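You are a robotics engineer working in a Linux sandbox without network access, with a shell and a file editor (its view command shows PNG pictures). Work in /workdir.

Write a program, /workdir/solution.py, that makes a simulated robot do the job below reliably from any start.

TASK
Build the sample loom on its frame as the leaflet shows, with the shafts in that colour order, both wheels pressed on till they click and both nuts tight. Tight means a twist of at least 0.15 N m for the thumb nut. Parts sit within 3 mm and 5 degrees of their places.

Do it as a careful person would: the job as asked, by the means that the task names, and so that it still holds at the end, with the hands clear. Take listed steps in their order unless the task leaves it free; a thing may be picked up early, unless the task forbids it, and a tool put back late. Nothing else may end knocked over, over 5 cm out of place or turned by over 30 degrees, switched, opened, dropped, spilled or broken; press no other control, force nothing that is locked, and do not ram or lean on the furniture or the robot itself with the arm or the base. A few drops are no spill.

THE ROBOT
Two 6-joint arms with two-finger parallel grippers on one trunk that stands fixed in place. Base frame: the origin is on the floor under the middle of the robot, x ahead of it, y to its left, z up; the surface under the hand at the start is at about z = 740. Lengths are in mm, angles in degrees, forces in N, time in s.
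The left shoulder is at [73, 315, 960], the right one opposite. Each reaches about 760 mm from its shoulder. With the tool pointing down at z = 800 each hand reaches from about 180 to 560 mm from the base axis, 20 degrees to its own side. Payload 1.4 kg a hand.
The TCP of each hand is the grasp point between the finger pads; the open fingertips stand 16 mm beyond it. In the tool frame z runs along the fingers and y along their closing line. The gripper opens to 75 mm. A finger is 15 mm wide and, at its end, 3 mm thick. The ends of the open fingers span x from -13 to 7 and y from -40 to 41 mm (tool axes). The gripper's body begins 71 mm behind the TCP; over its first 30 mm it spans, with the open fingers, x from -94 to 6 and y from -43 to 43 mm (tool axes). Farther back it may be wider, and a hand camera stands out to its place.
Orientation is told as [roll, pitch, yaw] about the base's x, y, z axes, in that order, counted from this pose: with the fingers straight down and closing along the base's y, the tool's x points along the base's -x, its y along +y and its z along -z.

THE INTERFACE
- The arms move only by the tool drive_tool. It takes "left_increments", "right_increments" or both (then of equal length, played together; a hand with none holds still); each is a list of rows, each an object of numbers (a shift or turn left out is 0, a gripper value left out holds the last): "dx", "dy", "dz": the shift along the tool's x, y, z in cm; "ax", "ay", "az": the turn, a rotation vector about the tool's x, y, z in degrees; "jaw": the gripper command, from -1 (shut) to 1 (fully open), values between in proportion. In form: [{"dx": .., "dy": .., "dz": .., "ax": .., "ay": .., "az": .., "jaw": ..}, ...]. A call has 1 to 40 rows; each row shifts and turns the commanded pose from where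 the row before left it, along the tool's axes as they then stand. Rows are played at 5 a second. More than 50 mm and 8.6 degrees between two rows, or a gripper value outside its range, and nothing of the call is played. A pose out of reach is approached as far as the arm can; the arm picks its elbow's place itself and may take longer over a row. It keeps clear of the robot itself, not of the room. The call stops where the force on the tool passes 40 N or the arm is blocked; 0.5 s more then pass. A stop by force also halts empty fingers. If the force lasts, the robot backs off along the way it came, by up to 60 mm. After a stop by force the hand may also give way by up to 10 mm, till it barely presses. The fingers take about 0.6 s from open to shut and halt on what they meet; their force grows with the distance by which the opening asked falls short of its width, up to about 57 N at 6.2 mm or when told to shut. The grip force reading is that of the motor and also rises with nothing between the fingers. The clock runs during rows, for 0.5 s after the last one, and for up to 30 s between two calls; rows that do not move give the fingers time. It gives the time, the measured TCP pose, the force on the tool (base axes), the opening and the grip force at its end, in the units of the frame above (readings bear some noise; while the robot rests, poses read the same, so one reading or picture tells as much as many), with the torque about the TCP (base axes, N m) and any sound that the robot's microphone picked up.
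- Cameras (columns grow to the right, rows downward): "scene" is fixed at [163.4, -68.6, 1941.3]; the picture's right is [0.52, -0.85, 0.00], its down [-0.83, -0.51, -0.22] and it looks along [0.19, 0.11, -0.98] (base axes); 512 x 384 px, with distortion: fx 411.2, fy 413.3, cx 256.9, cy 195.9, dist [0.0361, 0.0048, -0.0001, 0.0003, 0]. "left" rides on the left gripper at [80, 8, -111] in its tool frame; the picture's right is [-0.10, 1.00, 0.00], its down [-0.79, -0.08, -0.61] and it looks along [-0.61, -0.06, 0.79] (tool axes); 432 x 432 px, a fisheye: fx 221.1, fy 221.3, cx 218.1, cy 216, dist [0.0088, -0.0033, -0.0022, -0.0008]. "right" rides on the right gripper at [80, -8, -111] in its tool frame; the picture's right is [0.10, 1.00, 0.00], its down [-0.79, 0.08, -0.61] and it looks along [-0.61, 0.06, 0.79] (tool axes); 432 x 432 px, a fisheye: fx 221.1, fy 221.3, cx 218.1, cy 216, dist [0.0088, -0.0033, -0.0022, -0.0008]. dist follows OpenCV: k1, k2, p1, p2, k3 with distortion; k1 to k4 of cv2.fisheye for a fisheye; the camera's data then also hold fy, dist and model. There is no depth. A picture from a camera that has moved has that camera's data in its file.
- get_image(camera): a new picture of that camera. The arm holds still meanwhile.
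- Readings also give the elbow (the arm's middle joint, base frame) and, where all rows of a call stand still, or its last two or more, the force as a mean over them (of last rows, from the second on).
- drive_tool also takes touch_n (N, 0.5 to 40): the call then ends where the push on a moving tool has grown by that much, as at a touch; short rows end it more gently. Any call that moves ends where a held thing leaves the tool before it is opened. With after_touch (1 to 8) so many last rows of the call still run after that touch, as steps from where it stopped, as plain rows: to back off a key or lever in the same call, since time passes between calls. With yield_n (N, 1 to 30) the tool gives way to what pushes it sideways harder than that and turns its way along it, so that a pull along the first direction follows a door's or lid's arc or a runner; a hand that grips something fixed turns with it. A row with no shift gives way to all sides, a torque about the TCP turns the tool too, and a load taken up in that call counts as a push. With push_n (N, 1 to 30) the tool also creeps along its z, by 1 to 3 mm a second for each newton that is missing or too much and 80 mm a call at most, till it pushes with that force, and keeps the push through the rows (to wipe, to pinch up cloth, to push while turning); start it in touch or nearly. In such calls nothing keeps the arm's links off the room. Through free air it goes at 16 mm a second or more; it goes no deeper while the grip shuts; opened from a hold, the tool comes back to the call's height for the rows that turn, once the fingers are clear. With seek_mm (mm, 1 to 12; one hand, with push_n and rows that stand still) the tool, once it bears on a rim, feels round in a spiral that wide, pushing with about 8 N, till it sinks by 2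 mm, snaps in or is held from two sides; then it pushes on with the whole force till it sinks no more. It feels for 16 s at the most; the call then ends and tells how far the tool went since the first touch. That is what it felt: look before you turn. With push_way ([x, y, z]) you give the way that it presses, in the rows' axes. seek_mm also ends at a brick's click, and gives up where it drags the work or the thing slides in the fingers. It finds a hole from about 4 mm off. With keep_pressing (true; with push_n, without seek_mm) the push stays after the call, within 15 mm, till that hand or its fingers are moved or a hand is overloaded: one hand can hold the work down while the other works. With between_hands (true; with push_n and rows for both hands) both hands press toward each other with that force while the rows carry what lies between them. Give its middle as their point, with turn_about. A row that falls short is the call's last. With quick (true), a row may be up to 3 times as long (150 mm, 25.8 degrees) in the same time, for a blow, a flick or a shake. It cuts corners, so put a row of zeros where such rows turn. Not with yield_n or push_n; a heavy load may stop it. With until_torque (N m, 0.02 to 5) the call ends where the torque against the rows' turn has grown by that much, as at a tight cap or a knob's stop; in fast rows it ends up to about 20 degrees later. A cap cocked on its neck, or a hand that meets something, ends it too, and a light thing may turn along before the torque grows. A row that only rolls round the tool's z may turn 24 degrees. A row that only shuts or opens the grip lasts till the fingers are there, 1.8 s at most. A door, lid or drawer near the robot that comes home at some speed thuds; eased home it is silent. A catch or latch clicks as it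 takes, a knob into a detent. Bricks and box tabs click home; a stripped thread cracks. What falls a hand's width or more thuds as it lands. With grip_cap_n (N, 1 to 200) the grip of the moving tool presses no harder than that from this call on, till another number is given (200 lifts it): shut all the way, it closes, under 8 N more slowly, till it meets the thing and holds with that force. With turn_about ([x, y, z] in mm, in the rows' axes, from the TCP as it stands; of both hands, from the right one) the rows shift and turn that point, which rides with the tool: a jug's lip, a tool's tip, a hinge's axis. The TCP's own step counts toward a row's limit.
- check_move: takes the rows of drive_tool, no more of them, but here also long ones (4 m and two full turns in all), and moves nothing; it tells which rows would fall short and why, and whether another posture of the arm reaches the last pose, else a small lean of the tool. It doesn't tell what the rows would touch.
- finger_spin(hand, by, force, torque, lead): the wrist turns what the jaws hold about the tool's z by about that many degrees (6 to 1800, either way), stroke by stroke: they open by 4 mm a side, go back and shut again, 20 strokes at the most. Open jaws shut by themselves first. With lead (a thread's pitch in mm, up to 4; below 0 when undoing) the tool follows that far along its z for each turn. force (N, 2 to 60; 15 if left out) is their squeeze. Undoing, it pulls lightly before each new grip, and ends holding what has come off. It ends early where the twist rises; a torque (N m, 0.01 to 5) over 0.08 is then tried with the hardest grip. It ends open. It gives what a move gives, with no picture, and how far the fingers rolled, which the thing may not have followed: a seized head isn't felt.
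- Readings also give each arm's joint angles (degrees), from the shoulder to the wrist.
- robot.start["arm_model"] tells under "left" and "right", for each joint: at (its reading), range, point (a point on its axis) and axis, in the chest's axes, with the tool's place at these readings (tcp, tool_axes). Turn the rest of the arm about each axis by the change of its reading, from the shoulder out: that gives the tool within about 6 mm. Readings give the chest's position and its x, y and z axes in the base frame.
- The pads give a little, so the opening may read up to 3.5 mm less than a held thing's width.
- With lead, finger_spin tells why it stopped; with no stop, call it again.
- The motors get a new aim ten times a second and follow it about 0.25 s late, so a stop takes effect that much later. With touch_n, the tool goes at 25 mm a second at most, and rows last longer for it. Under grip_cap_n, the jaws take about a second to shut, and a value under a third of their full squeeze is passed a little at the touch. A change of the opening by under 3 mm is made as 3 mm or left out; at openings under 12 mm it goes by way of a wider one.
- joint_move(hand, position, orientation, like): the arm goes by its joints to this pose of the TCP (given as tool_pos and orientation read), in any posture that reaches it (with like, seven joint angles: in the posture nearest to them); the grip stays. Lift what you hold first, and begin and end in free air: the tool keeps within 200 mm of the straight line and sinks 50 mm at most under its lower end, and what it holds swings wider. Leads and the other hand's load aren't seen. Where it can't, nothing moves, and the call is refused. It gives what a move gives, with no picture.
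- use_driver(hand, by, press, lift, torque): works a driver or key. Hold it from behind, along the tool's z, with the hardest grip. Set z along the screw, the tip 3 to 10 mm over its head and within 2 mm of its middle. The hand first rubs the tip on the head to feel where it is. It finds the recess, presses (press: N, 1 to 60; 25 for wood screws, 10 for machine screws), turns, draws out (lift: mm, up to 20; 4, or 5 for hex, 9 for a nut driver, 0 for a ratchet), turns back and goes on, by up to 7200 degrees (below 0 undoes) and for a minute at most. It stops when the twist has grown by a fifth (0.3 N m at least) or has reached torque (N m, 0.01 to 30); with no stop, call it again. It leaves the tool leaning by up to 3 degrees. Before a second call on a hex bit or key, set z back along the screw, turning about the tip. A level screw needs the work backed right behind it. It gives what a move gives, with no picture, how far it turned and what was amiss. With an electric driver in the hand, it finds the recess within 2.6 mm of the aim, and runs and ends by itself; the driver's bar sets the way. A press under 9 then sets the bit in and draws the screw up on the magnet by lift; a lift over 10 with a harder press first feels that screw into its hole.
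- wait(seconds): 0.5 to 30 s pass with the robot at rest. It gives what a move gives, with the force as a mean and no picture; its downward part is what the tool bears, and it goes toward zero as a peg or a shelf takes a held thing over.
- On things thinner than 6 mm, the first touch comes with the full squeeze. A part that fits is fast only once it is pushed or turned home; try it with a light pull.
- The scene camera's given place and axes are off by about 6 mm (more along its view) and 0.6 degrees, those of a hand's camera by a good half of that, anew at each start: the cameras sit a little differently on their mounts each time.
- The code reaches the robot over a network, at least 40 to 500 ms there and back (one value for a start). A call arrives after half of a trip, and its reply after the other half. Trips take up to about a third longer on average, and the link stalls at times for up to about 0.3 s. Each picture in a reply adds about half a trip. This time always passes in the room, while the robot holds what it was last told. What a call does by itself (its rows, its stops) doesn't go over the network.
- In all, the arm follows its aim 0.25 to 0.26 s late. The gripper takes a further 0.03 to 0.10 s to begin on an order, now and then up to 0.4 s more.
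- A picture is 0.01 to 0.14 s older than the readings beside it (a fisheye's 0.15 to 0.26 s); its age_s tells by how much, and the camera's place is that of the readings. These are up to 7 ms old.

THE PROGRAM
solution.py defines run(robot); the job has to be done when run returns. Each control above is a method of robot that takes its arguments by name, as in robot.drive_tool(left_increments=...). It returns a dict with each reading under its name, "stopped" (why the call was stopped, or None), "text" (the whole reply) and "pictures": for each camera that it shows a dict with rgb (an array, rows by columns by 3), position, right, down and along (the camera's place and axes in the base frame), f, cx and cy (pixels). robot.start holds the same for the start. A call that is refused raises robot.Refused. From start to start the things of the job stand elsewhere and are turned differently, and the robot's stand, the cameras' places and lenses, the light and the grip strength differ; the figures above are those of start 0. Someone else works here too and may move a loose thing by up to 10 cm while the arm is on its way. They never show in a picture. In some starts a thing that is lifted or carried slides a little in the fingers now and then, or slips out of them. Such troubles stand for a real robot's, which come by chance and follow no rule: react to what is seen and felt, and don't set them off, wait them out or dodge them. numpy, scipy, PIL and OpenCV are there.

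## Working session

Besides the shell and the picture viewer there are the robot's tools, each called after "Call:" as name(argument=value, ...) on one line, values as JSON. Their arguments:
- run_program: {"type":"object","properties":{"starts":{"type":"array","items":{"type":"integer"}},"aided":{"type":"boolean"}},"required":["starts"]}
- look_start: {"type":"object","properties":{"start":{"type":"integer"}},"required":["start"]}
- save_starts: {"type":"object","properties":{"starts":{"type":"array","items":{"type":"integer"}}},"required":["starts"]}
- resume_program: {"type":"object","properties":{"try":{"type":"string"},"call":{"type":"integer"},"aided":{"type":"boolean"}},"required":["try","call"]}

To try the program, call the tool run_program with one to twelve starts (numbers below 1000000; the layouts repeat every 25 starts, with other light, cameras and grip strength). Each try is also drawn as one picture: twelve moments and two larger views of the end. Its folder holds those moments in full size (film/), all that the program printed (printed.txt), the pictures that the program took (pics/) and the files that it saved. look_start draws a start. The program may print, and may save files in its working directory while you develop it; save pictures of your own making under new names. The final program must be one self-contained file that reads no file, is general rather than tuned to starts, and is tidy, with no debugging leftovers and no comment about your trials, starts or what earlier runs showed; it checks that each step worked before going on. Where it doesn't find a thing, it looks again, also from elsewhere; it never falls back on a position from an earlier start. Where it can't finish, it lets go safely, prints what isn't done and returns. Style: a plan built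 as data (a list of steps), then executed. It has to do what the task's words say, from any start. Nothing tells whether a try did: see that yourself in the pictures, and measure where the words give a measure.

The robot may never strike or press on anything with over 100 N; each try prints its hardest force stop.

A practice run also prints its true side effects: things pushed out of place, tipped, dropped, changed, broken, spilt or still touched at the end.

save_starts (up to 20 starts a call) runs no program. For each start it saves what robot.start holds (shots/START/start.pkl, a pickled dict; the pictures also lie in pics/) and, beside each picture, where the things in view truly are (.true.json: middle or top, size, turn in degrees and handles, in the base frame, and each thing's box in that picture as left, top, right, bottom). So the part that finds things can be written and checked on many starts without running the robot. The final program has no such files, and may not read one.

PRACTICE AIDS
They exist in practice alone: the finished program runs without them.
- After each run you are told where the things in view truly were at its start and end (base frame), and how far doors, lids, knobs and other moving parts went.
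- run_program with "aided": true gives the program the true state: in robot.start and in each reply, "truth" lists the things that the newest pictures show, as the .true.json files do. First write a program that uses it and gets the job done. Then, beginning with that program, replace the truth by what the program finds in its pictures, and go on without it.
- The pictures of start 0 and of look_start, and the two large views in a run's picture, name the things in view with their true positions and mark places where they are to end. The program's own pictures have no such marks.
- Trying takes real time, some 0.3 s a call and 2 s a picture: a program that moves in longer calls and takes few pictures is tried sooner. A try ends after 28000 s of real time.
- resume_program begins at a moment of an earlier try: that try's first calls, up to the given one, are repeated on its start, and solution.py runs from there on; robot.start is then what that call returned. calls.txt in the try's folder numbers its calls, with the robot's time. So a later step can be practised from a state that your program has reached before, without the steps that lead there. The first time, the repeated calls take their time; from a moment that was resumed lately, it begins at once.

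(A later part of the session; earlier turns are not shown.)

```bash
cd /workdir && awk '/=== left nut/,0' runs/035_start319/log.txt | cut -c1-190 | head -60; for s in 315 301; do grep "===" runs/035_start$s/log.txt | cut -c1-150; done
```

```text
=== left nut call 985 t 1850 real 3134 cpu 185 joi 37/34/31 dri 542/2287/1626 wai 170/236/193 get 236/345/0
 988  1857s look nut 1 share 0.15 seen 36 
 991  1861s found nut 0.36 [573.9 212.5 738.4] [ 0.1  1.2 -4. ]
 999  1879s found nut 0.25 [573.9 212.5 738.4] [ 0.1  1.2 -4. ]
   >> jump right [-2.2  2.6 -2.2]
1007  1899s found nut 0.23 [573.9 212.5 738.4] [ 0.1  1.2 -4. ]
1012  1906s found nut 0.87 [386.6 131.4 756.1] [   0.1 -177.9   19.3]
   >> jump left [-0.8  0.4 -1.5]
1016  1923s look nut 1 share 0.67 seen 49 
1016  1923s TROUBLE found no way to take hold of it
1016  1923s out [0. 0. 0.] 14
1016  1923s out [0. 0. 0.] 14
1019  1927s look nut 1 share 0.62 seen 32 
1019  1927s TROUBLE found no way to take hold of it
1019  1927s out [0. 0. 0.] 14
1019  1927s out [0. 0. 0.] 14
1022  1932s look nut 1 share 0.94 seen 37 
1022  1932s TROUBLE found no way to take hold of it
1022  1932s out [0. 0. 0.] 14
1022  1932s out [0. 0. 0.] 14
1025  1937s look nut 1 share 0.69 seen 47 
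1025  1937s TROUBLE found no way to take hold of it
1025  1937s out [0. 0. 0.] 14
1025  1937s out [0. 0. 0.] 14
=== end call 1026 t 1941 real 3238 cpu 206 joi 39/36/33 dri 563/2349/1705 wai 179/244/203 get 245/357/0
UNDONE {'left nut': 'found no way to take hold of it', 'left beater arm': 'not begun', 'right beater arm': 'not begun', 'reed': 'not begun', 'beater cap': 'not begun'}
=== front roller call 44 t 106 real 158 cpu 27 joi 3/2/3 dri 15/63/85 wai 13/20/18 get 13/21/0
=== back roller call 82 t 177 real 258 cpu 31 joi 4/4/4 dri 35/128/145 wai 20/31/28 get 23/39/0
=== front wheel call 127 t 269 real 401 cpu 36 joi 5/5/5 dri 59/227/225 wai 28/46/39 get 35/60/0
=== back wheel call 286 t 661 real 1085 cpu 90 joi 12/18/13 dri 139/688/562 wai 58/110/86 get 77/138/0
=== back beam call 364 t 825 real 1307 cpu 100 joi 15/21/17 dri 183/846/705 wai 70/127/103 get 96/170/0
=== front beam call 433 t 968 real 1555 cpu 111 joi 17/25/19 dri 215/1013/825 wai 84/154/124 get 117/208/0
=== left post call 472 t 1053 real 1685 cpu 117 joi 19/28/21 dri 235/1103/898 wai 91/167/134 get 127/227/0
=== right post call 512 t 1138 real 1810 cpu 124 joi 20/29/22 dri 257/1193/973 wai 98/178/143 get 137/243/0
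=== blue shaft call 627 t 1366 real 2206 cpu 136 joi 24/35/26 dri 312/1461/1161 wai 121/227/179 get 170/303/0
=== green shaft call 698 t 1506 real 2432 cpu 144 joi 27/39/30 dri 351/1625/1280 wai 133/249/196 get 187/332/0
=== yellow shaft call 776 t 1661 real 2727 cpu 156 joi 29/41/32 dri 392/1831/1412 wai 147/279/218 get 208/376/0
=== red shaft call 850 t 1808 real 2970 cpu 164 joi 32/45/35 dri 428/1996/1534 wai 161/305/239 get 229/415/0
=== castle top call 895 t 1909 real 3134 cpu 170 joi 34/48/37 dri 454/2120/1622 wai 168/318/249 get 239/434/0
=== right nut call 937 t 2000 real 3272 cpu 180 joi 35/49/38 dri 475/2214/1702 wai 176/331/260 get 251/454/0
=== left nut call 1126 t 2489 real 4161 cpu 200 joi 45/62/49 dri 617/3011/2156 wai 193/358/284 get 271/487/0
=== left beater arm call 1366 t 3089 real 5205 cpu 222 joi 55/72/60 dri 797/3945/2713 wai 216/393/316 get 298/528/0
=== right beater arm call 1408 t 3164 real 5310 cpu 228 joi 56/73/61 dri 821/4017/2777 wai 223/405/326 get 308/543/0
=== reed call 1470 t 3318 real 5629 cpu 234 joi 58/76/64 dri 864/4293/2919 wai 230/422/336 get 318/561/0
=== beater cap call 1534 t 3453 real 5868 cpu 243 joi 61/78/67 dri 897/4464/3036 wai 241/447/351 get 335/593/0
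=== end call 1552 t 3501 real 5919 cpu 250 joi 61/78/67 dri 909/4500/3080 wai 244/450/355 get 338/597/0
=== front roller call 44 t 113 real 158 cpu 31 joi 3/4/3 dri 15/63/91 wai 13/21/19 get 13/22/0
=== back roller call 100 t 228 real 319 cpu 38 joi 5/7/6 dri 43/165/188 wai 24/41/34 get 28/50/0
=== front wheel call 140 t 316 real 447 cpu 43 joi 6/8/7 dri 65/253/264 wai 31/53/44 get 38/70/0
=== back wheel call 251 t 578 real 867 cpu 81 joi 11/15/12 dri 122/531/490 wai 51/90/76 get 67/124/0
=== back beam call 327 t 745 real 1092 cpu 92 joi 14/18/16 dri 164/692/636 wai 63/108/93 get 86/156/0
=== front beam call 390 t 875 real 1303 cpu 104 joi 15/20/17 dri 197/835/747 wai 75/129/111 get 103/188/0
=== left post call 436 t 968 real 1434 cpu 110 joi 17/22/20 dri 221/923/826 wai 83/142/123 get 115/211/0
=== right post call 475 t 1049 real 1578 cpu 118 joi 18/26/21 dri 242/1019/896 wai 90/156/133 get 125/233/0
=== blue shaft call 563 t 1236 real 1893 cpu 127 joi 22/33/25 dri 285/1238/1052 wai 107/191/159 get 149/277/0
=== green shaft call 635 t 1396 real 2166 cpu 136 joi 25/37/29 dri 325/1444/1189 wai 119/213/178 get 166/309/0
=== yellow shaft call 707 t 1548 real 2411 cpu 144 joi 27/39/31 dri 363/1617/1319 wai 132/237/198 get 185/346/0
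=== red shaft call 779 t 1708 real 2692 cpu 153 joi 30/45/35 dri 403/1818/1456 wai 144/263/216 get 202/386/0
=== castle top call 827 t 1807 real 2869 cpu 159 joi 31/46/36 dri 430/1949/1543 wai 152/278/228 get 214/409/0
=== right nut call 874 t 1909 real 3017 cpu 167 joi 33/48/39 dri 455/2052/1631 wai 160/292/240 get 226/430/0
=== left nut call 1048 t 2353 real 3882 cpu 181 joi 41/59/48 dri 587/2834/2045 wai 175/317/261 get 245/463/0
=== left beater arm call 1298 t 2936 real 4890 cpu 201 joi 50/69/58 dri 766/3722/2576 wai 204/357/302 get 278/514/0
=== right beater arm call 1337 t 3008 real 5009 cpu 206 joi 51/70/59 dri 787/3800/2637 wai 211/373/312 get 288/533/0
=== reed call 1385 t 3105 real 5163 cpu 213 joi 53/72/61 dri 813/3908/2720 wai 219/389/323 get 300/555/0
=== beater cap call 1464 t 3263 real 5383 cpu 226 joi 55/74/64 dri 855/4059/2854 wai 233/411/345 get 321/587/0
=== review call 1519 t 3380 real 5625 cpu 237 joi 56/75/65 dri 886/4231/2957 wai 242/436/358 get 335/619/0
=== end call 1538 t 3427 real 5671 cpu 240 joi 58/77/67 dri 897/4265/2998 wai 245/440/362 get 338/624/0
```

```bash
cd /workdir && cat src/plan.py src/arm.py
```

```text
from grasps import *

# ---------------------------------------------------------------- choosing holds, meeting places and routes
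LIFT, RELEASE_ROOM, PASS_COST = 45.0, 6.5, 5.0
Hold = collections.namedtuple("Hold", "cost arm grasp")


def backed(tool, distance=BACK_OFF, back=-Z):
    """Tool poses drawn back along a way in their own axes."""
    out = tool.copy()
    out[..., :3, 3] += distance * (tool[..., :3, :3] * back[..., None, :]).sum(-1)
    return out


def balls_of(arm, q=None, opening=None):
    """Balls that cover an arm and what it holds, at joint angles q."""
    q = arm.joints if q is None else q
    balls = arm_balls(arm.hand, q, arm.opening if opening is None else opening)
    if arm.load is None:
        return balls
    return np.vstack([balls, as_balls(apply(forward(arm.hand, q) @ arm.load.value, arm.load.shape.skin), 1.0)])


def picking_stops(tool, back, room=JAW_ROOM, run=BACK_OFF):
    """The poses that a hand goes through to take a part, each with the room left between part and jaws."""
    return [(backed(tool, distance, back), room) for distance in (0, run, run / 2)] + [(shifted(tool, Z * LIFT), 0)]


def placing_stops(hover, turns, tool, back):
    """The same for fitting a part from where it hovers, and turning it there."""
    return [(turn @ tool, RELEASE_ROOM) for turn in [np.eye(4), *turns]] + [
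        (shifted(tool, hover), 0), (shifted(tool, hover / 2), 0), (backed(tool, 35, back), RELEASE_ROOM)]


class Access:
    """How well an arm can use each grasp on a part at some place. Reach is worked out at once, room when asked for.

    effort adds a cost for the joint angles at the first stop; spare scales the margins that are asked for."""

    def __init__(self, arm, kind, place, grasps, stops, bodies, effort=None, spare=1.0):
        self.arm, self.grasps, self.bodies, self.effort, self.least, self.known = arm, grasps, bodies, effort, 1.8 * spare ** 2, {}
        self.turns, extra = map(np.array, zip(*symmetries(kind)))
        tools, self.rooms = zip(*stops(place @ self.turns @ np.array([grasp.tool for grasp in grasps])[:, None],
                                       np.array([grasp.back for grasp in grasps])[:, None]))
        self.joints, margin = arm.solve(np.stack(tools, 2))
        self.strain = np.where(margin.min(2) > 3 * spare, 12 / np.maximum(margin.min(2), 1) + extra, np.inf)
        self.bound = self.strain.min(1)

    def best(self, number):
        """The least cost of a grasp over the part's symmetries (infinite if there is no room), and that symmetry."""
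        if number not in self.known:
            best = np.inf, None
            for k in np.argsort(self.strain[number]):
                if self.strain[number, k] >= best[0] - 0.2:
                    break
                cost, gap = self.strain[number, k] + (self.effort(self.joints[number, k, 0]) if self.effort else 0), 10.0
                for q, room in zip(self.joints[number, k], self.rooms):
                    if gap > self.least and cost + 9 / gap - 0.9 < best[0]:
                        gap = clearance(arm_balls(self.arm.hand, q, min(self.grasps[number].width + room, 75)), self.bodies, gap)
                if gap > self.least and cost + 9 / gap - 0.9 < best[0]:
                    best = cost + 9 / gap - 0.9, self.turns[k]
            self.known[number] = best
        return self.known[number]

    def hold(self, number, weight):
        """The hold by a grasp, with the part's symmetry worked in."""
        (cost, turn), grasp = self.best(number), self.grasps[number]
        return Hold(cost + weight * grasp.cost, self.arm, grasp._replace(tool=turn @ grasp.tool))

    def holds(self, weight):
        """The best hold of each family."""
        found = {}
        for number, grasp in enumerate(self.grasps):
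            if grasp.family not in found and np.isfinite(self.bound[number]) and np.isfinite(self.best(number)[0]):
                found[grasp.family] = self.hold(number, weight)
        return list(found.values())


def direct_holds(pickings, placings):
    """The best hold with which one of the arms can both take a part and fit it, in a list; an empty list if there is none."""
    found = []
    for picking, placing in zip(pickings, placings):
        bounds = picking.bound + placing.bound + 3 * np.array([grasp.cost for grasp in picking.grasps])
        for number in np.argsort(bounds):
            if bounds[number] >= (found[0].cost if found else np.inf):
                break
            if np.isfinite(placing.best(number)[0]) and np.isfinite(picking.best(number)[0]):
                hold = picking.hold(number, 3)
                found = [min(found + [hold._replace(cost=hold.cost + placing.best(number)[0])], key=lambda h: h.cost)]
    return found


def hands_fit(a, b):
    """Whether two hands can hold one part by these grasps, and come and go."""
    for step, distances in ((40, [0]), (13, (0, 30))):
        swept = [np.vstack([moved_balls(backed(g.tool, d), hand_balls(min(g.width + JAW_ROOM, 75), step)) for d in distances]) for g in (a, b)]
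        if gap_between(*swept, 12) < 11:
            return False
    return True


MEETING_TURNS = Rotation.random(1500, random_state=0).as_matrix()
MEETING_SPOTS = np.random.default_rng(0).uniform((260, -90, 960), (470, 90, 1160), (1500, 3))


def meeting_place(giver, taker, shape, bodies):
    """A pose in free air for a part at which both holds are within easy reach, or None."""
    places = np.tile(np.eye(4), (len(MEETING_TURNS), 1, 1))
    places[:, :3, :3] = MEETING_TURNS
    places[:, :3, 3] = MEETING_SPOTS - MEETING_TURNS @ (giver.grasp.tool[:3, 3] + taker.grasp.tool[:3, 3]) / 2
    joints, margins = zip(*(hold.arm.solve(backed(places @ hold.grasp.tool, d)) for hold in (giver, taker) for d in (0, BACK_OFF)))
    margin = np.min(margins, 0)
    for k in np.argsort(-margin)[:min(12, (margin > 8).sum())]:
        a, a_back, b, b_back = (arm_balls(hold.arm.hand, q[k], hold.grasp.width) for hold, q in zip((giver, giver, taker, taker), joints))
        if clearance(np.vstack([a, a_back, b, b_back, as_balls(apply(places[k], shape.skin))]), bodies) > 25 and (
                min(gap_between(a, b), gap_between(a_back, b), gap_between(a, b_back)) > 11):
            return places[k]
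    return None


def relay(part, firsts, lasts, bodies):
    """The cheapest chain of holds found from one of firsts to one of lasts, passed from hand to hand up to three times."""
    turns = [turn for turn, _ in symmetries(part.kind)[::2 if part.kind in ROUND_ABOUT else 1]]

    def turned(holds):
        return [hold._replace(grasp=hold.grasp._replace(tool=turn @ hold.grasp.tool)) for hold in holds for turn in turns]

    def passes(chains, holds, scatter):
        """Longer chains, cheap ones first."""
        costs = np.add.outer([sum(h.cost for h in chain) for chain in chains], [h.cost for h in holds])
        costs += scatter * np.random.default_rng(0).uniform(size=costs.shape)
        costs[np.equal.outer([chain[-1].arm.hand for chain in chains], [h.arm.hand for h in holds])] = np.inf
        tried = 0
        for i, j in zip(*np.unravel_index(np.argsort(costs, None)[:min(5000, np.isfinite(costs).sum())], costs.shape)):
            if tried < 150 and hands_fit(chains[i][-1].grasp, holds[j].grasp):
                tried += 1
                if meeting_place(chains[i][-1], holds[j], part.shape, bodies) is not None:
                    yield chains[i] + [holds[j]]

    chains, lasts = [[hold] for hold in firsts], turned(lasts)
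    for _ in range(3 if firsts and lasts else 0):
        found = [chain for scatter in (0.3, 6) for chain in itertools.islice(passes(chains, lasts, scatter), 1)]
        if found:
            return min(found, key=lambda chain: sum(h.cost for h in chain))
        between = [Hold(grasp.cost, arm, grasp) for grasp in grasps_on(part.kind, part.shape) for arm in (firsts[0].arm, firsts[0].arm.other)]
        chains = list(itertools.islice(passes(chains, turned(between), 4), 40))
        if not chains:
            break
    return []


class Router:
    """Finds a free way for an arm, as legs: each a list of joint angles and the room (mm) kept along it."""
    ROOMY = 27.0

    def __init__(self, arm, bodies, opening, rng):
        self.arm, self.bodies, self.opening, self.rng, self.other = arm, bodies, opening, rng, balls_of(arm.other)
        self.ends, self.wish = [], self.ROOMY

    def gaps(self, q):
        """The room to each body, to the other arm, and above whatever may lie about on the table."""
        balls = balls_of(self.arm, q, self.opening)
        return np.array([*(clearance(balls, [body]) for body in self.bodies), gap_between(balls, self.other),
                         (balls[:, 2] - balls[:, 3]).min() - TABLE_Z - 30]).clip(None, 30)

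    def free(self, q):
        """Whether there is the room wished for; less will do near an end that has less."""
        position = forward(self.arm.hand, q)[:3, 3]
        needed = [gaps - 1.5 + self.wish / 120 * max(np.linalg.norm(position - end) - 25, 0) for end, gaps in self.ends]
        return (self.gaps(q) >= np.min(needed, 0).clip(None, self.wish)).all()

    def advance(self, a, b):
        """The free part of the line from a to b, as steps."""
        return list(itertools.takewhile(self.free, steps_between(self.arm.hand, a, b, 14, 3.5)))

    def joined(self, a, b):
        steps = steps_between(self.arm.hand, a, b, 14, 3.5)
        return all(self.free(steps[i]) for i in self.rng.permutation(len(steps)))

    def escape(self, q):
        """Joint angles along a straight line from a tight spot to a roomier one."""
        tool, least = forward(self.arm.hand, q), (self.gaps(q) - 1.5).clip(None, 12)
        best = -10 * min(self.gaps(q).min(), self.ROOMY), [q]
        for way in unit(np.array([Z, Z - tool[:3, 2], -tool[:3, 2], Z - 0.5 * X, Z - X])):
            path = [q]
            for distance in range(12, 220, 12):
                step, margin = self.arm.solve(shifted(tool, way * distance))
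                gaps = self.gaps(step)
                if margin < 2.5 or (gaps < least).any() or distance - 10 * self.ROOMY > best[0]:
                    break
                path = path + [step]
                best = min(best, (distance - 10 * min(gaps.min(), self.ROOMY), path), key=lambda option: option[0])
        return best[1]

    def sample(self, a, b):
        """Joint angles somewhere near the line from a to b, mostly higher up."""
        while True:
            size = self.rng.uniform(0.15, 1)
            tool = forward(self.arm.hand, a + self.rng.choice([0, 1, self.rng.uniform()]) * (b - a) + self.rng.normal(size=6) * size * 0.4)
            q, margin = self.arm.solve(shifted(tool, self.rng.normal((0, 0, 130), 70) * size))
            if margin > 5:
                return q

    def connect(self, a, b, tries):
        """Corners from a to b, by trees grown from both; None if they do not meet."""
        trees = [[a]], [[b]]

        def nearest(tree, q):
            return min(tree, key=lambda way: (way[-1] - q) ** 2 @ (4, 4, 3, 1.5, 1, 1))

        for k in range(tries):
            target = self.sample(a, b) if k else b
            way = nearest(trees[k % 2], target)
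            steps = self.advance(way[-1], target)
            if steps:
                trees[k % 2].append(way + [steps[-1] if k == 0 else steps[len(steps) * 3 // 4]])
                way = trees[k % 2][-1]
                other = nearest(trees[1 - k % 2], way[-1])
                if self.joined(way[-1], other[-1]):
                    return self.shortened(other + way[::-1] if k % 2 else way + other[::-1])
        return None

    def shortened(self, corners):
        for k in range(len(corners) - 2, 0, -1):
            if self.joined(corners[k - 1], corners[k + 1]):
                del corners[k]
        for k in [*range(1, len(corners) - 1)] * 2:
            nearer = (corners[k - 1] + 2 * corners[k] + corners[k + 1]) / 4
            if self.joined(corners[k - 1], nearer) and self.joined(nearer, corners[k + 1]):
                corners[k] = nearer
        return corners

    def legs(self, goal):
        start = self.arm.joints
        self.ends = [(forward(self.arm.hand, q)[:3, 3], self.gaps(q)) for q in (start, goal)]
        if self.joined(start, goal):
            return [([goal], self.wish)]
        out, back = self.escape(start), self.escape(goal)
        self.ends = [(forward(self.arm.hand, q)[:3, 3], self.gaps(q)) for q in (out[-1], back[-1])]
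        for self.wish, tries in ((self.ROOMY, 150), (19, 200), (13, 400)):
            corners = self.connect(out[-1], back[-1], tries)
            if corners:
                legs = [(out[1:], 9), *(([q], self.wish) for q in corners[1:]), (back[-2::-1], 9)]
                return [leg for leg in legs if leg[0]]
        raise Trouble(f"found no free way for the {self.arm.hand} arm")
from search import *

# ---------------------------------------------------------------- moving an arm
STIFFNESS = np.array([80, 80, 80, 10, 10, 10]) * 1000.0
FRICTION_LAG, LAG_PER_NM = np.array([[0.2, 0.1, 0.6, 0.5, 0.3, 0.3], [0, 0.06, 0, 0.28, 0.3, 0]]) * DEG
EXACT_ROWS = 100
WEIGHTS = {"roller": 1.3, "wheel": 0.35, "beam": 0.6, "post": 1.5, "top": 0.9, "nut": 0.4, "arm": 0.35, "reed": 0.5, "cap": 0.8,
           **dict.fromkeys(KNOBS, 0.5)}


class Trouble(Exception):
    """A move or a check did not come off; the step is to be tried again."""


class Slip(Trouble):
    """What a hand held has left its jaws."""


def steps_between(hand, a, b, mm, degrees):
    """Joint angles from a to b, so spaced that the tool goes at most that far from one to the next."""
    tools = [forward(hand, q) for q in np.linspace(a, b, 5)]
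    twists = np.array([offset(s, t) for s, t in zip(tools, tools[1:])])
    count = 4 * max(np.linalg.norm(twists[:, :3], axis=1).max() / mm, np.linalg.norm(twists[:, 3:], axis=1).max() / DEG / degrees)
    return list(np.linspace(a, b, int(count) + 2)[1:])


class Arm(ArmModel):
    """Commands are kept as joint angles, since that is where friction and sag act."""

    def __init__(self, belief, robot, hand, sounds):
        super().__init__(belief, hand)
        self.robot, self.other, self.load, self.grasp, self.lens = robot, None, None, None, None
        self.known_command, self.rows, self.trim, self.reply, self.sounds = None, 0, np.zeros(6), robot.start, sounds
        self.take_reading(robot.start)

    def call(self, control, **arguments):
        try:
            reply = getattr(self.robot, control)(**arguments)
        except self.robot.Refused as refusal:
            raise Trouble(f"the robot refused: {refusal}") from refusal
        self.sounds += re.findall(r"\w+", " ".join(re.findall("heard:(.*)", reply["text"])))
        for arm in (self, self.other) if control != "get_image" else ():
            arm.reply = reply
            arm.take_reading(reply)
        return reply

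    def jump(self, q):
        """Go to joint angles by the robot's own joint move, which also makes the command known."""
        tool = forward(self.hand, q)
        turn = Rotation.from_matrix(tool[:3, :3] @ POINTING_DOWN).as_euler("xyz", degrees=True)
        self.call("joint_move", hand=self.hand, position=tool[:3, 3].tolist(), orientation=turn.tolist(),
                  like=np.insert(q / DEG, 2, 0).tolist())
        self.known_command, self.rows = q, 0

    def refresh(self):
        """Small errors add up over many rows; a joint move on the spot clears them."""
        if self.rows > EXACT_ROWS:
            with contextlib.suppress(Trouble):
                self.jump(self.command)

    @property
    def command(self):
        """The joint angles last commanded; after a stop they are made known again by a joint move on the spot."""
        if self.known_command is None:
            self.jump(np.clip(self.q + self.sag(self.joints), JOINT_MIN + 0.3 * DEG, JOINT_MAX - 0.3 * DEG))
        return self.known_command

    def play(self, path, opening=None, **options):
        """Command these joint angles, one to a row."""
        for start in range(0, len(path), 40):
            tools = [forward(self.hand, q) for q in [self.command, *path[start:start + 40]]]
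            jaw = {} if opening is None else {"jaw": min(opening / 37.5 - 1, 1.0)}
            rows = [dict(zip(("dx", "dy", "dz", "ax", "ay", "az"), (offset(a, b) / spread(10, 1)).tolist()), **jaw)
                    for a, b in zip(tools, tools[1:])]
            reply = self.call("drive_tool", **{self.hand + "_increments": rows}, **options)
            self.known_command, self.rows = path[start:start + 40][-1], self.rows + len(rows)
            if reply["stopped"] or "out of reach" in reply["text"]:
                self.known_command = None
                if "left the tool" in (reply["stopped"] or ""):
                    raise Slip(f"it slipped out of the {self.hand} hand")
                raise Trouble(f"the {self.hand} arm was stopped: {reply['stopped'] or 'out of reach'}")

    def set_jaws(self, opening, **options):
        self.play([self.command] * 2, opening, **options)

    def strain(self, joints, point, force, torque=0.0):
        """How far the joints are to be commanded beyond where they stand to put a force and a torque (N mm) on a point (tool axes)."""
        turn = forward(self.hand, joints)[:3, :3]
        return jacobian(self.hand, joints).T @ np.r_[force, np.cross(turn @ point, force) + torque] / STIFFNESS

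    def softness(self, point, way):
        """How far (mm) a point (tool axes) gives way to each newton along a direction."""
        return self.strain(self.joints, point, way) ** 2 @ STIFFNESS

    def sag(self, joints):
        if self.load is None:
            return np.zeros(6)
        return self.strain(joints, apply(self.load.value, self.load.shape.skin.mean(0)), Z * WEIGHTS[self.load.kind])

    def aim(self, joints):
        """The command that would hold these true joint angles if there were no friction."""
        return self.reading_at(joints) + self.sag(joints)

    def lag(self):
        return FRICTION_LAG + LAG_PER_NM * np.abs(self.burden(self.q))

    def relax(self):
        self.follow([self.q + self.sag(self.joints)])

    def travel(self, legs, opening=None):
        """Pass along legs of joint angles, the faster the more room there is; go back from what holds the arm up."""
        self.trim = np.zeros(6)
        for corners, room in legs:
            corners = [self.joints, *corners]
            lead = self.lag() * np.tanh((corners[-1] - corners[0]) / DEG)
            aims = [self.aim(q) for q in corners]
            path = [q for a, b in zip(aims, aims[1:]) for q in steps_between(self.hand, a, b, 1.4 * room, room / 3.6)]
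            self.follow([q + lead for q in aims[:1] + path], opening=opening)
            if (np.abs(self.joints - corners[-1]) > 5 * DEG).any():
                self.held_up = (self.joints - corners[-1]) / DEG, self.q / DEG, self.place[:3, 3]  #dev
                self.call("wait", seconds=1.0)
            if (np.abs(self.joints - corners[-1]) > 5 * DEG).any():
                self.follow(path[::-1] + aims[:1])
                raise Trouble(f"something held up the {self.hand} arm")
        self.refresh()

    def line(self, start, end, mm):
        """Commands along the straight line from one tool pose to another."""
        twist = offset(start, end)
        count = int(max(np.linalg.norm(twist[:3]) / mm, np.linalg.norm(twist[3:]) / DEG / (mm / 2.5))) + 1
        return np.array([self.aim(q) for q in self.reach([nudged(start, twist * part) for part in np.linspace(0, 1, count + 1)])])

    def reach(self, tools):
        joints, margin = self.solve(np.array(tools))
        if margin[-1] < 0.3 or margin.min() < -1.5:
            raise Trouble(f"a move is out of the {self.hand} arm's reach")
        return joints

    def follow(self, path, **options):
        self.play(steps_between(self.hand, self.command, path[0], 10, 4)[:-1] + list(path), **options)

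    def glide(self, tool, mm=6.0, opening=None):
        """Go straight to a tool pose, leading each joint by its friction."""
        path = self.line(self.place, tool, mm)
        heading = np.tanh(np.diff(path, axis=0) * len(path) / (0.3 * DEG))
        self.follow(path[1:] + self.lag() * heading, opening=opening)

    def stroke(self, start, end, learn=0.0):
        """Run from one tool pose to another with every joint sliding, which lands far more exactly than creeping does.

        In free air, a share (learn) of the miss is kept to trim the next stroke."""
        path, lag = self.line(start, end, 2.5), self.lag()
        heading = np.where(path[-1] > path[0], 1, -1)
        run_up = heading * np.maximum(2 * lag + 0.4 * DEG - np.abs(path[min(6, len(path) - 1)] - path[0]), 0)
        ramp = np.clip(1 - np.arange(-1, len(path)) / 6, 0, 1)[:, None]
        self.follow(np.vstack([path[:1], path]) + lag * heading + self.trim - run_up * ramp)
        self.trim = self.trim + learn * (path[-1] - self.aim(self.joints))

    def miss(self, tool):
        twist = offset(self.place, tool)
        return np.linalg.norm(twist[:3]) + 60 * np.linalg.norm(twist[3:])
```

```bash
cd /workdir && python3 sh2.py 035_start319 988,1012,1016,1019,1022,1025 1.3 3; cat src/grasps.py; grep -n "nut" src/kit.py; cat strays.py
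```

```text
from arm import *

# ---------------------------------------------------------------- ways to take hold of each kind of part
BACK_OFF, JAW_ROOM = 50.0, 16.0
# tool: its pose on the part; depth: how far the part reaches between the fingers; back: the way out (tool axes);
# room: how much wider than the part the jaws come in; run: from how far back they come.
Grasp = collections.namedtuple("Grasp", "tool width cost family depth back room run", defaults=[-Z, JAW_ROOM, BACK_OFF])


def sash_sites(height):
    return ([((0, y, height - 7), X, 8, abs(y) / 90) for y in (0, -45, 45, -75, 75, -100, 100)]
            + [((0, y, 50), X, 8, 2.0) for y in both(102)])


# Where the pads may meet a part: point, closing direction, width there, and how poor a hold that is.
SITES = {
    "roller": [((0, y, 0), X, 30, abs(y) / 40) for y in (0, -60, 60)],
    "wheel": [((0, y, 0), X, 48, abs(y) / 6) for y in (0, -3, 3)] + [((0, 0, 14), Y, 18, 0.3)],
    "beam": [((0, y, 9), axis, width, abs(y) / 50) for y in (0, -45, 45, -90, 90) for axis, width in ((X, 22), (Z, 18))],
    "post": [((x, 0, z), Y, 24, abs(x) / 40 + (130 - z) / 80) for x in (0, -34, 34) for z in (130, 90, 55, 20)] + [((0, 0, -12), X, 50, 2.5)],
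    "top": [((x, y, 6), Y, 39, 0.5 + abs(x) / 50) for x in (0, -25, 25) for y in both(108.5)]
    + [((x, y, 6), axis, width, 0.7 + abs(y) / 60) for x in both(44.5) for y in (0, -65, 65) for axis, width in ((X, 13), (Z, 12))]
    + [((x, y, 6), Z, 12, 1.5) for x in both(30) for y in both(112)],
    "arm": [((0, 0, z), axis, width, (82 - z) / 50) for z in (82, 50, 15) for axis, width in ((X, 26), (Y, 24))],
    "reed": sash_sites(93),
    "rack": [((x, y, 27), Y, 20, 0.0) for x in (105, 150) for y in both(90)],
    "cap": [((0, y, 9), X, 24, abs(y) / 50) for y in (0, -30, 30)]
    + [((0, y, 9), axis, width, abs(y) / 50) for y in (-60, 60, -95, 95) for axis, width in ((X, 24), (Z, 18))],
    **{colour: sash_sites(100) + [((0, y, 176), X, 13, 0.4), ((0, y, 176), Y, 24, 0.4), ((0, y, 140), X, 8, 0.6)]
       for colour, y in KNOBS.items()}}
BITES = {3: 3.0, 6: 0.8, 11: 0.2, 17: 0.0}
ROUND_ABOUT = {"roller": Y, "wheel": Y, "nut": Z}
REVERSIBLE = "beam", "top", "cap", "reed"
# Parts that look much the same when turned over: the middle of their bulk, and the quarter turns about x, y and z that do it.
LOOKALIKES = {"arm": (47.5, ((0, 2), (0,), (0, 1, 2, 3))), "post": (72.5, ((0, 2), (0,), (0, 2))),
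              "roller": (0, ((0,), (0,), (0, 2))), "beam": (9, ((0,), (0, 1), (0,)))}


def pinches():
    """Jaws across a wheel and the rail behind it. The inner finger is beside the roller; a slant brings the outer one to the hub."""
    found = []
    places = (22.3, 5, 0), (17.3, 27.8, 0.6), (-2, 32.2, 0.3)
    for (x, z, cost), s, (slant, poor) in itertools.product(places, both(1), ((16, 0), (21, 0.5), (10, 1.5))):
        tool = pose((0, 13, 0), np.diag([-s, s, -1.0])) @ pose((-x, 0, -z))
        outward = unit(apply(tool, (min(x, 5.5), 0, min(z, 16))) * (1, 0, 1))
        about = pose(16 * outward + 35 * Y)
        tool = about @ pose(turn=rot(np.cross(Y, outward) * slant * DEG)) @ inv(about) @ tool
        found.append(Grasp(tool, 44 + 0.45 * slant, cost + poor, (s, x, slant), 20))
    return found


def symmetries(kind):
    """The turns that leave a part the same, each with a cost."""
    if kind in ROUND_ABOUT:
        return [(pose(turn=rot(ROUND_ABOUT[kind] * a * DEG)), 0.0) for a in range(0, 360, 15)]
    return [(np.eye(4), 0.0)] + [(yawed(0, 0, 0, 180), 0.3)] * (kind in REVERSIBLE)


def nut_grasp(lean, floor=6.5):
    """From above at a lean, with the fingertips floor above the nut's foot and its disc well within the pads."""
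    tool, outline = pose(turn=rot(-Y * lean * DEG) @ POINTING_DOWN), np.linspace(FINGER_SECTIONS[0], FINGER_SECTIONS[1], 57)
    pad = np.array([(x, 0, z) for z, low, high, _ in outline for x in np.linspace(low, high, 60)])
    ahead, _, up = apply(tool, pad).T
    level = np.abs(up - up.min() + floor - 12) < 0.5
    bite = min(7.5, np.ptp(ahead[level]) / 2)
    axis = np.clip(ahead[level][np.abs(pad[level, 0] + 2).argmin()], ahead[level].min() + bite, ahead[level].max() - bite)
    cost = abs(lean) / 60 + 0.25 * (floor - 4) + (7.5 - bite) / 4
    return Grasp(shifted(tool, (-axis, 0, floor - up.min())), 28, cost, (lean // 12, floor), 15, tool[2, :3])


@functools.lru_cache(maxsize=None)
def grasps_on(kind, shape):
    """Tool poses in the part's axes at which only the pads touch it, best first. A family differs only in its bite."""
    if kind == "nut":
        return sorted(itertools.starmap(nut_grasp, itertools.product(range(-64, 65, 4), (4, 6.5))), key=lambda grasp: grasp.cost)
    found, body = [], [(shape, np.eye(4))]
    ways = itertools.product(SITES[kind], (1,) if kind in ROUND_ABOUT else both(1), np.arange(0, 360, 10) * DEG)
    for family, ((point, closing, width, cost), sign, angle) in enumerate(ways):
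        along = X if closing @ Z else -Z
        for bite, poor in BITES.items():
            tool = pose(point, np.c_[np.cross(sign * closing, along), sign * closing, along] @ rot(Y * angle)) @ pose((2.5, 0, bite - 16))
            if clearance(moved_balls(tool, hand_balls(width + 10)), body, 5) > 4.4 and clearance(moved_balls(tool, HAND_BALLS), body, 9) > 8:
                depth = next(d for d in range(5, 300, 5) if clearance(moved_balls(tool @ pose(-Z * d), hand_balls(0)), body, 1) > 0)
                found.append(Grasp(tool, width, cost + poor + max(depth - 30, 0) / 25, family, depth))
    return sorted((grasp for grasp in found if grasp.depth <= 65), key=lambda grasp: grasp.cost)
76:        "nut": [rod("brass", 2, (0, 0), 13.85, (7, 16)), rod("brass", 2, (0, 0), 6.8, (0, 7)), rod("hole", 2, (0, 0), 3.3, (-0.1, 16.1))],
83:    return {kind: Shape(parts, 2.5 if kind == "nut" else 5.0) for kind, parts in solids.items()}
96:    "right nut": ("nut", "rack", yawed(183, -140, 8)), "left nut": ("nut", "rack", yawed(263, -140, 8))}
STRAY={0:(282,-137,8),1:(324,1,0),2:(381,-34,0),3:(315,39,0),4:(359,-43,0),5:(365,51,0),6:(364,49,0),7:(347,26,0),8:(353,-1,0),9:(366,10,0),10:(318,-134,0),11:(350,-76,0),16:(419,-63,0),17:(263,-140,8),18:(340,14,0),19:(334,-129,0),20:(353,46,0),21:(330,-154,0),22:(366,-93,0),24:(327,-3,0)}
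```

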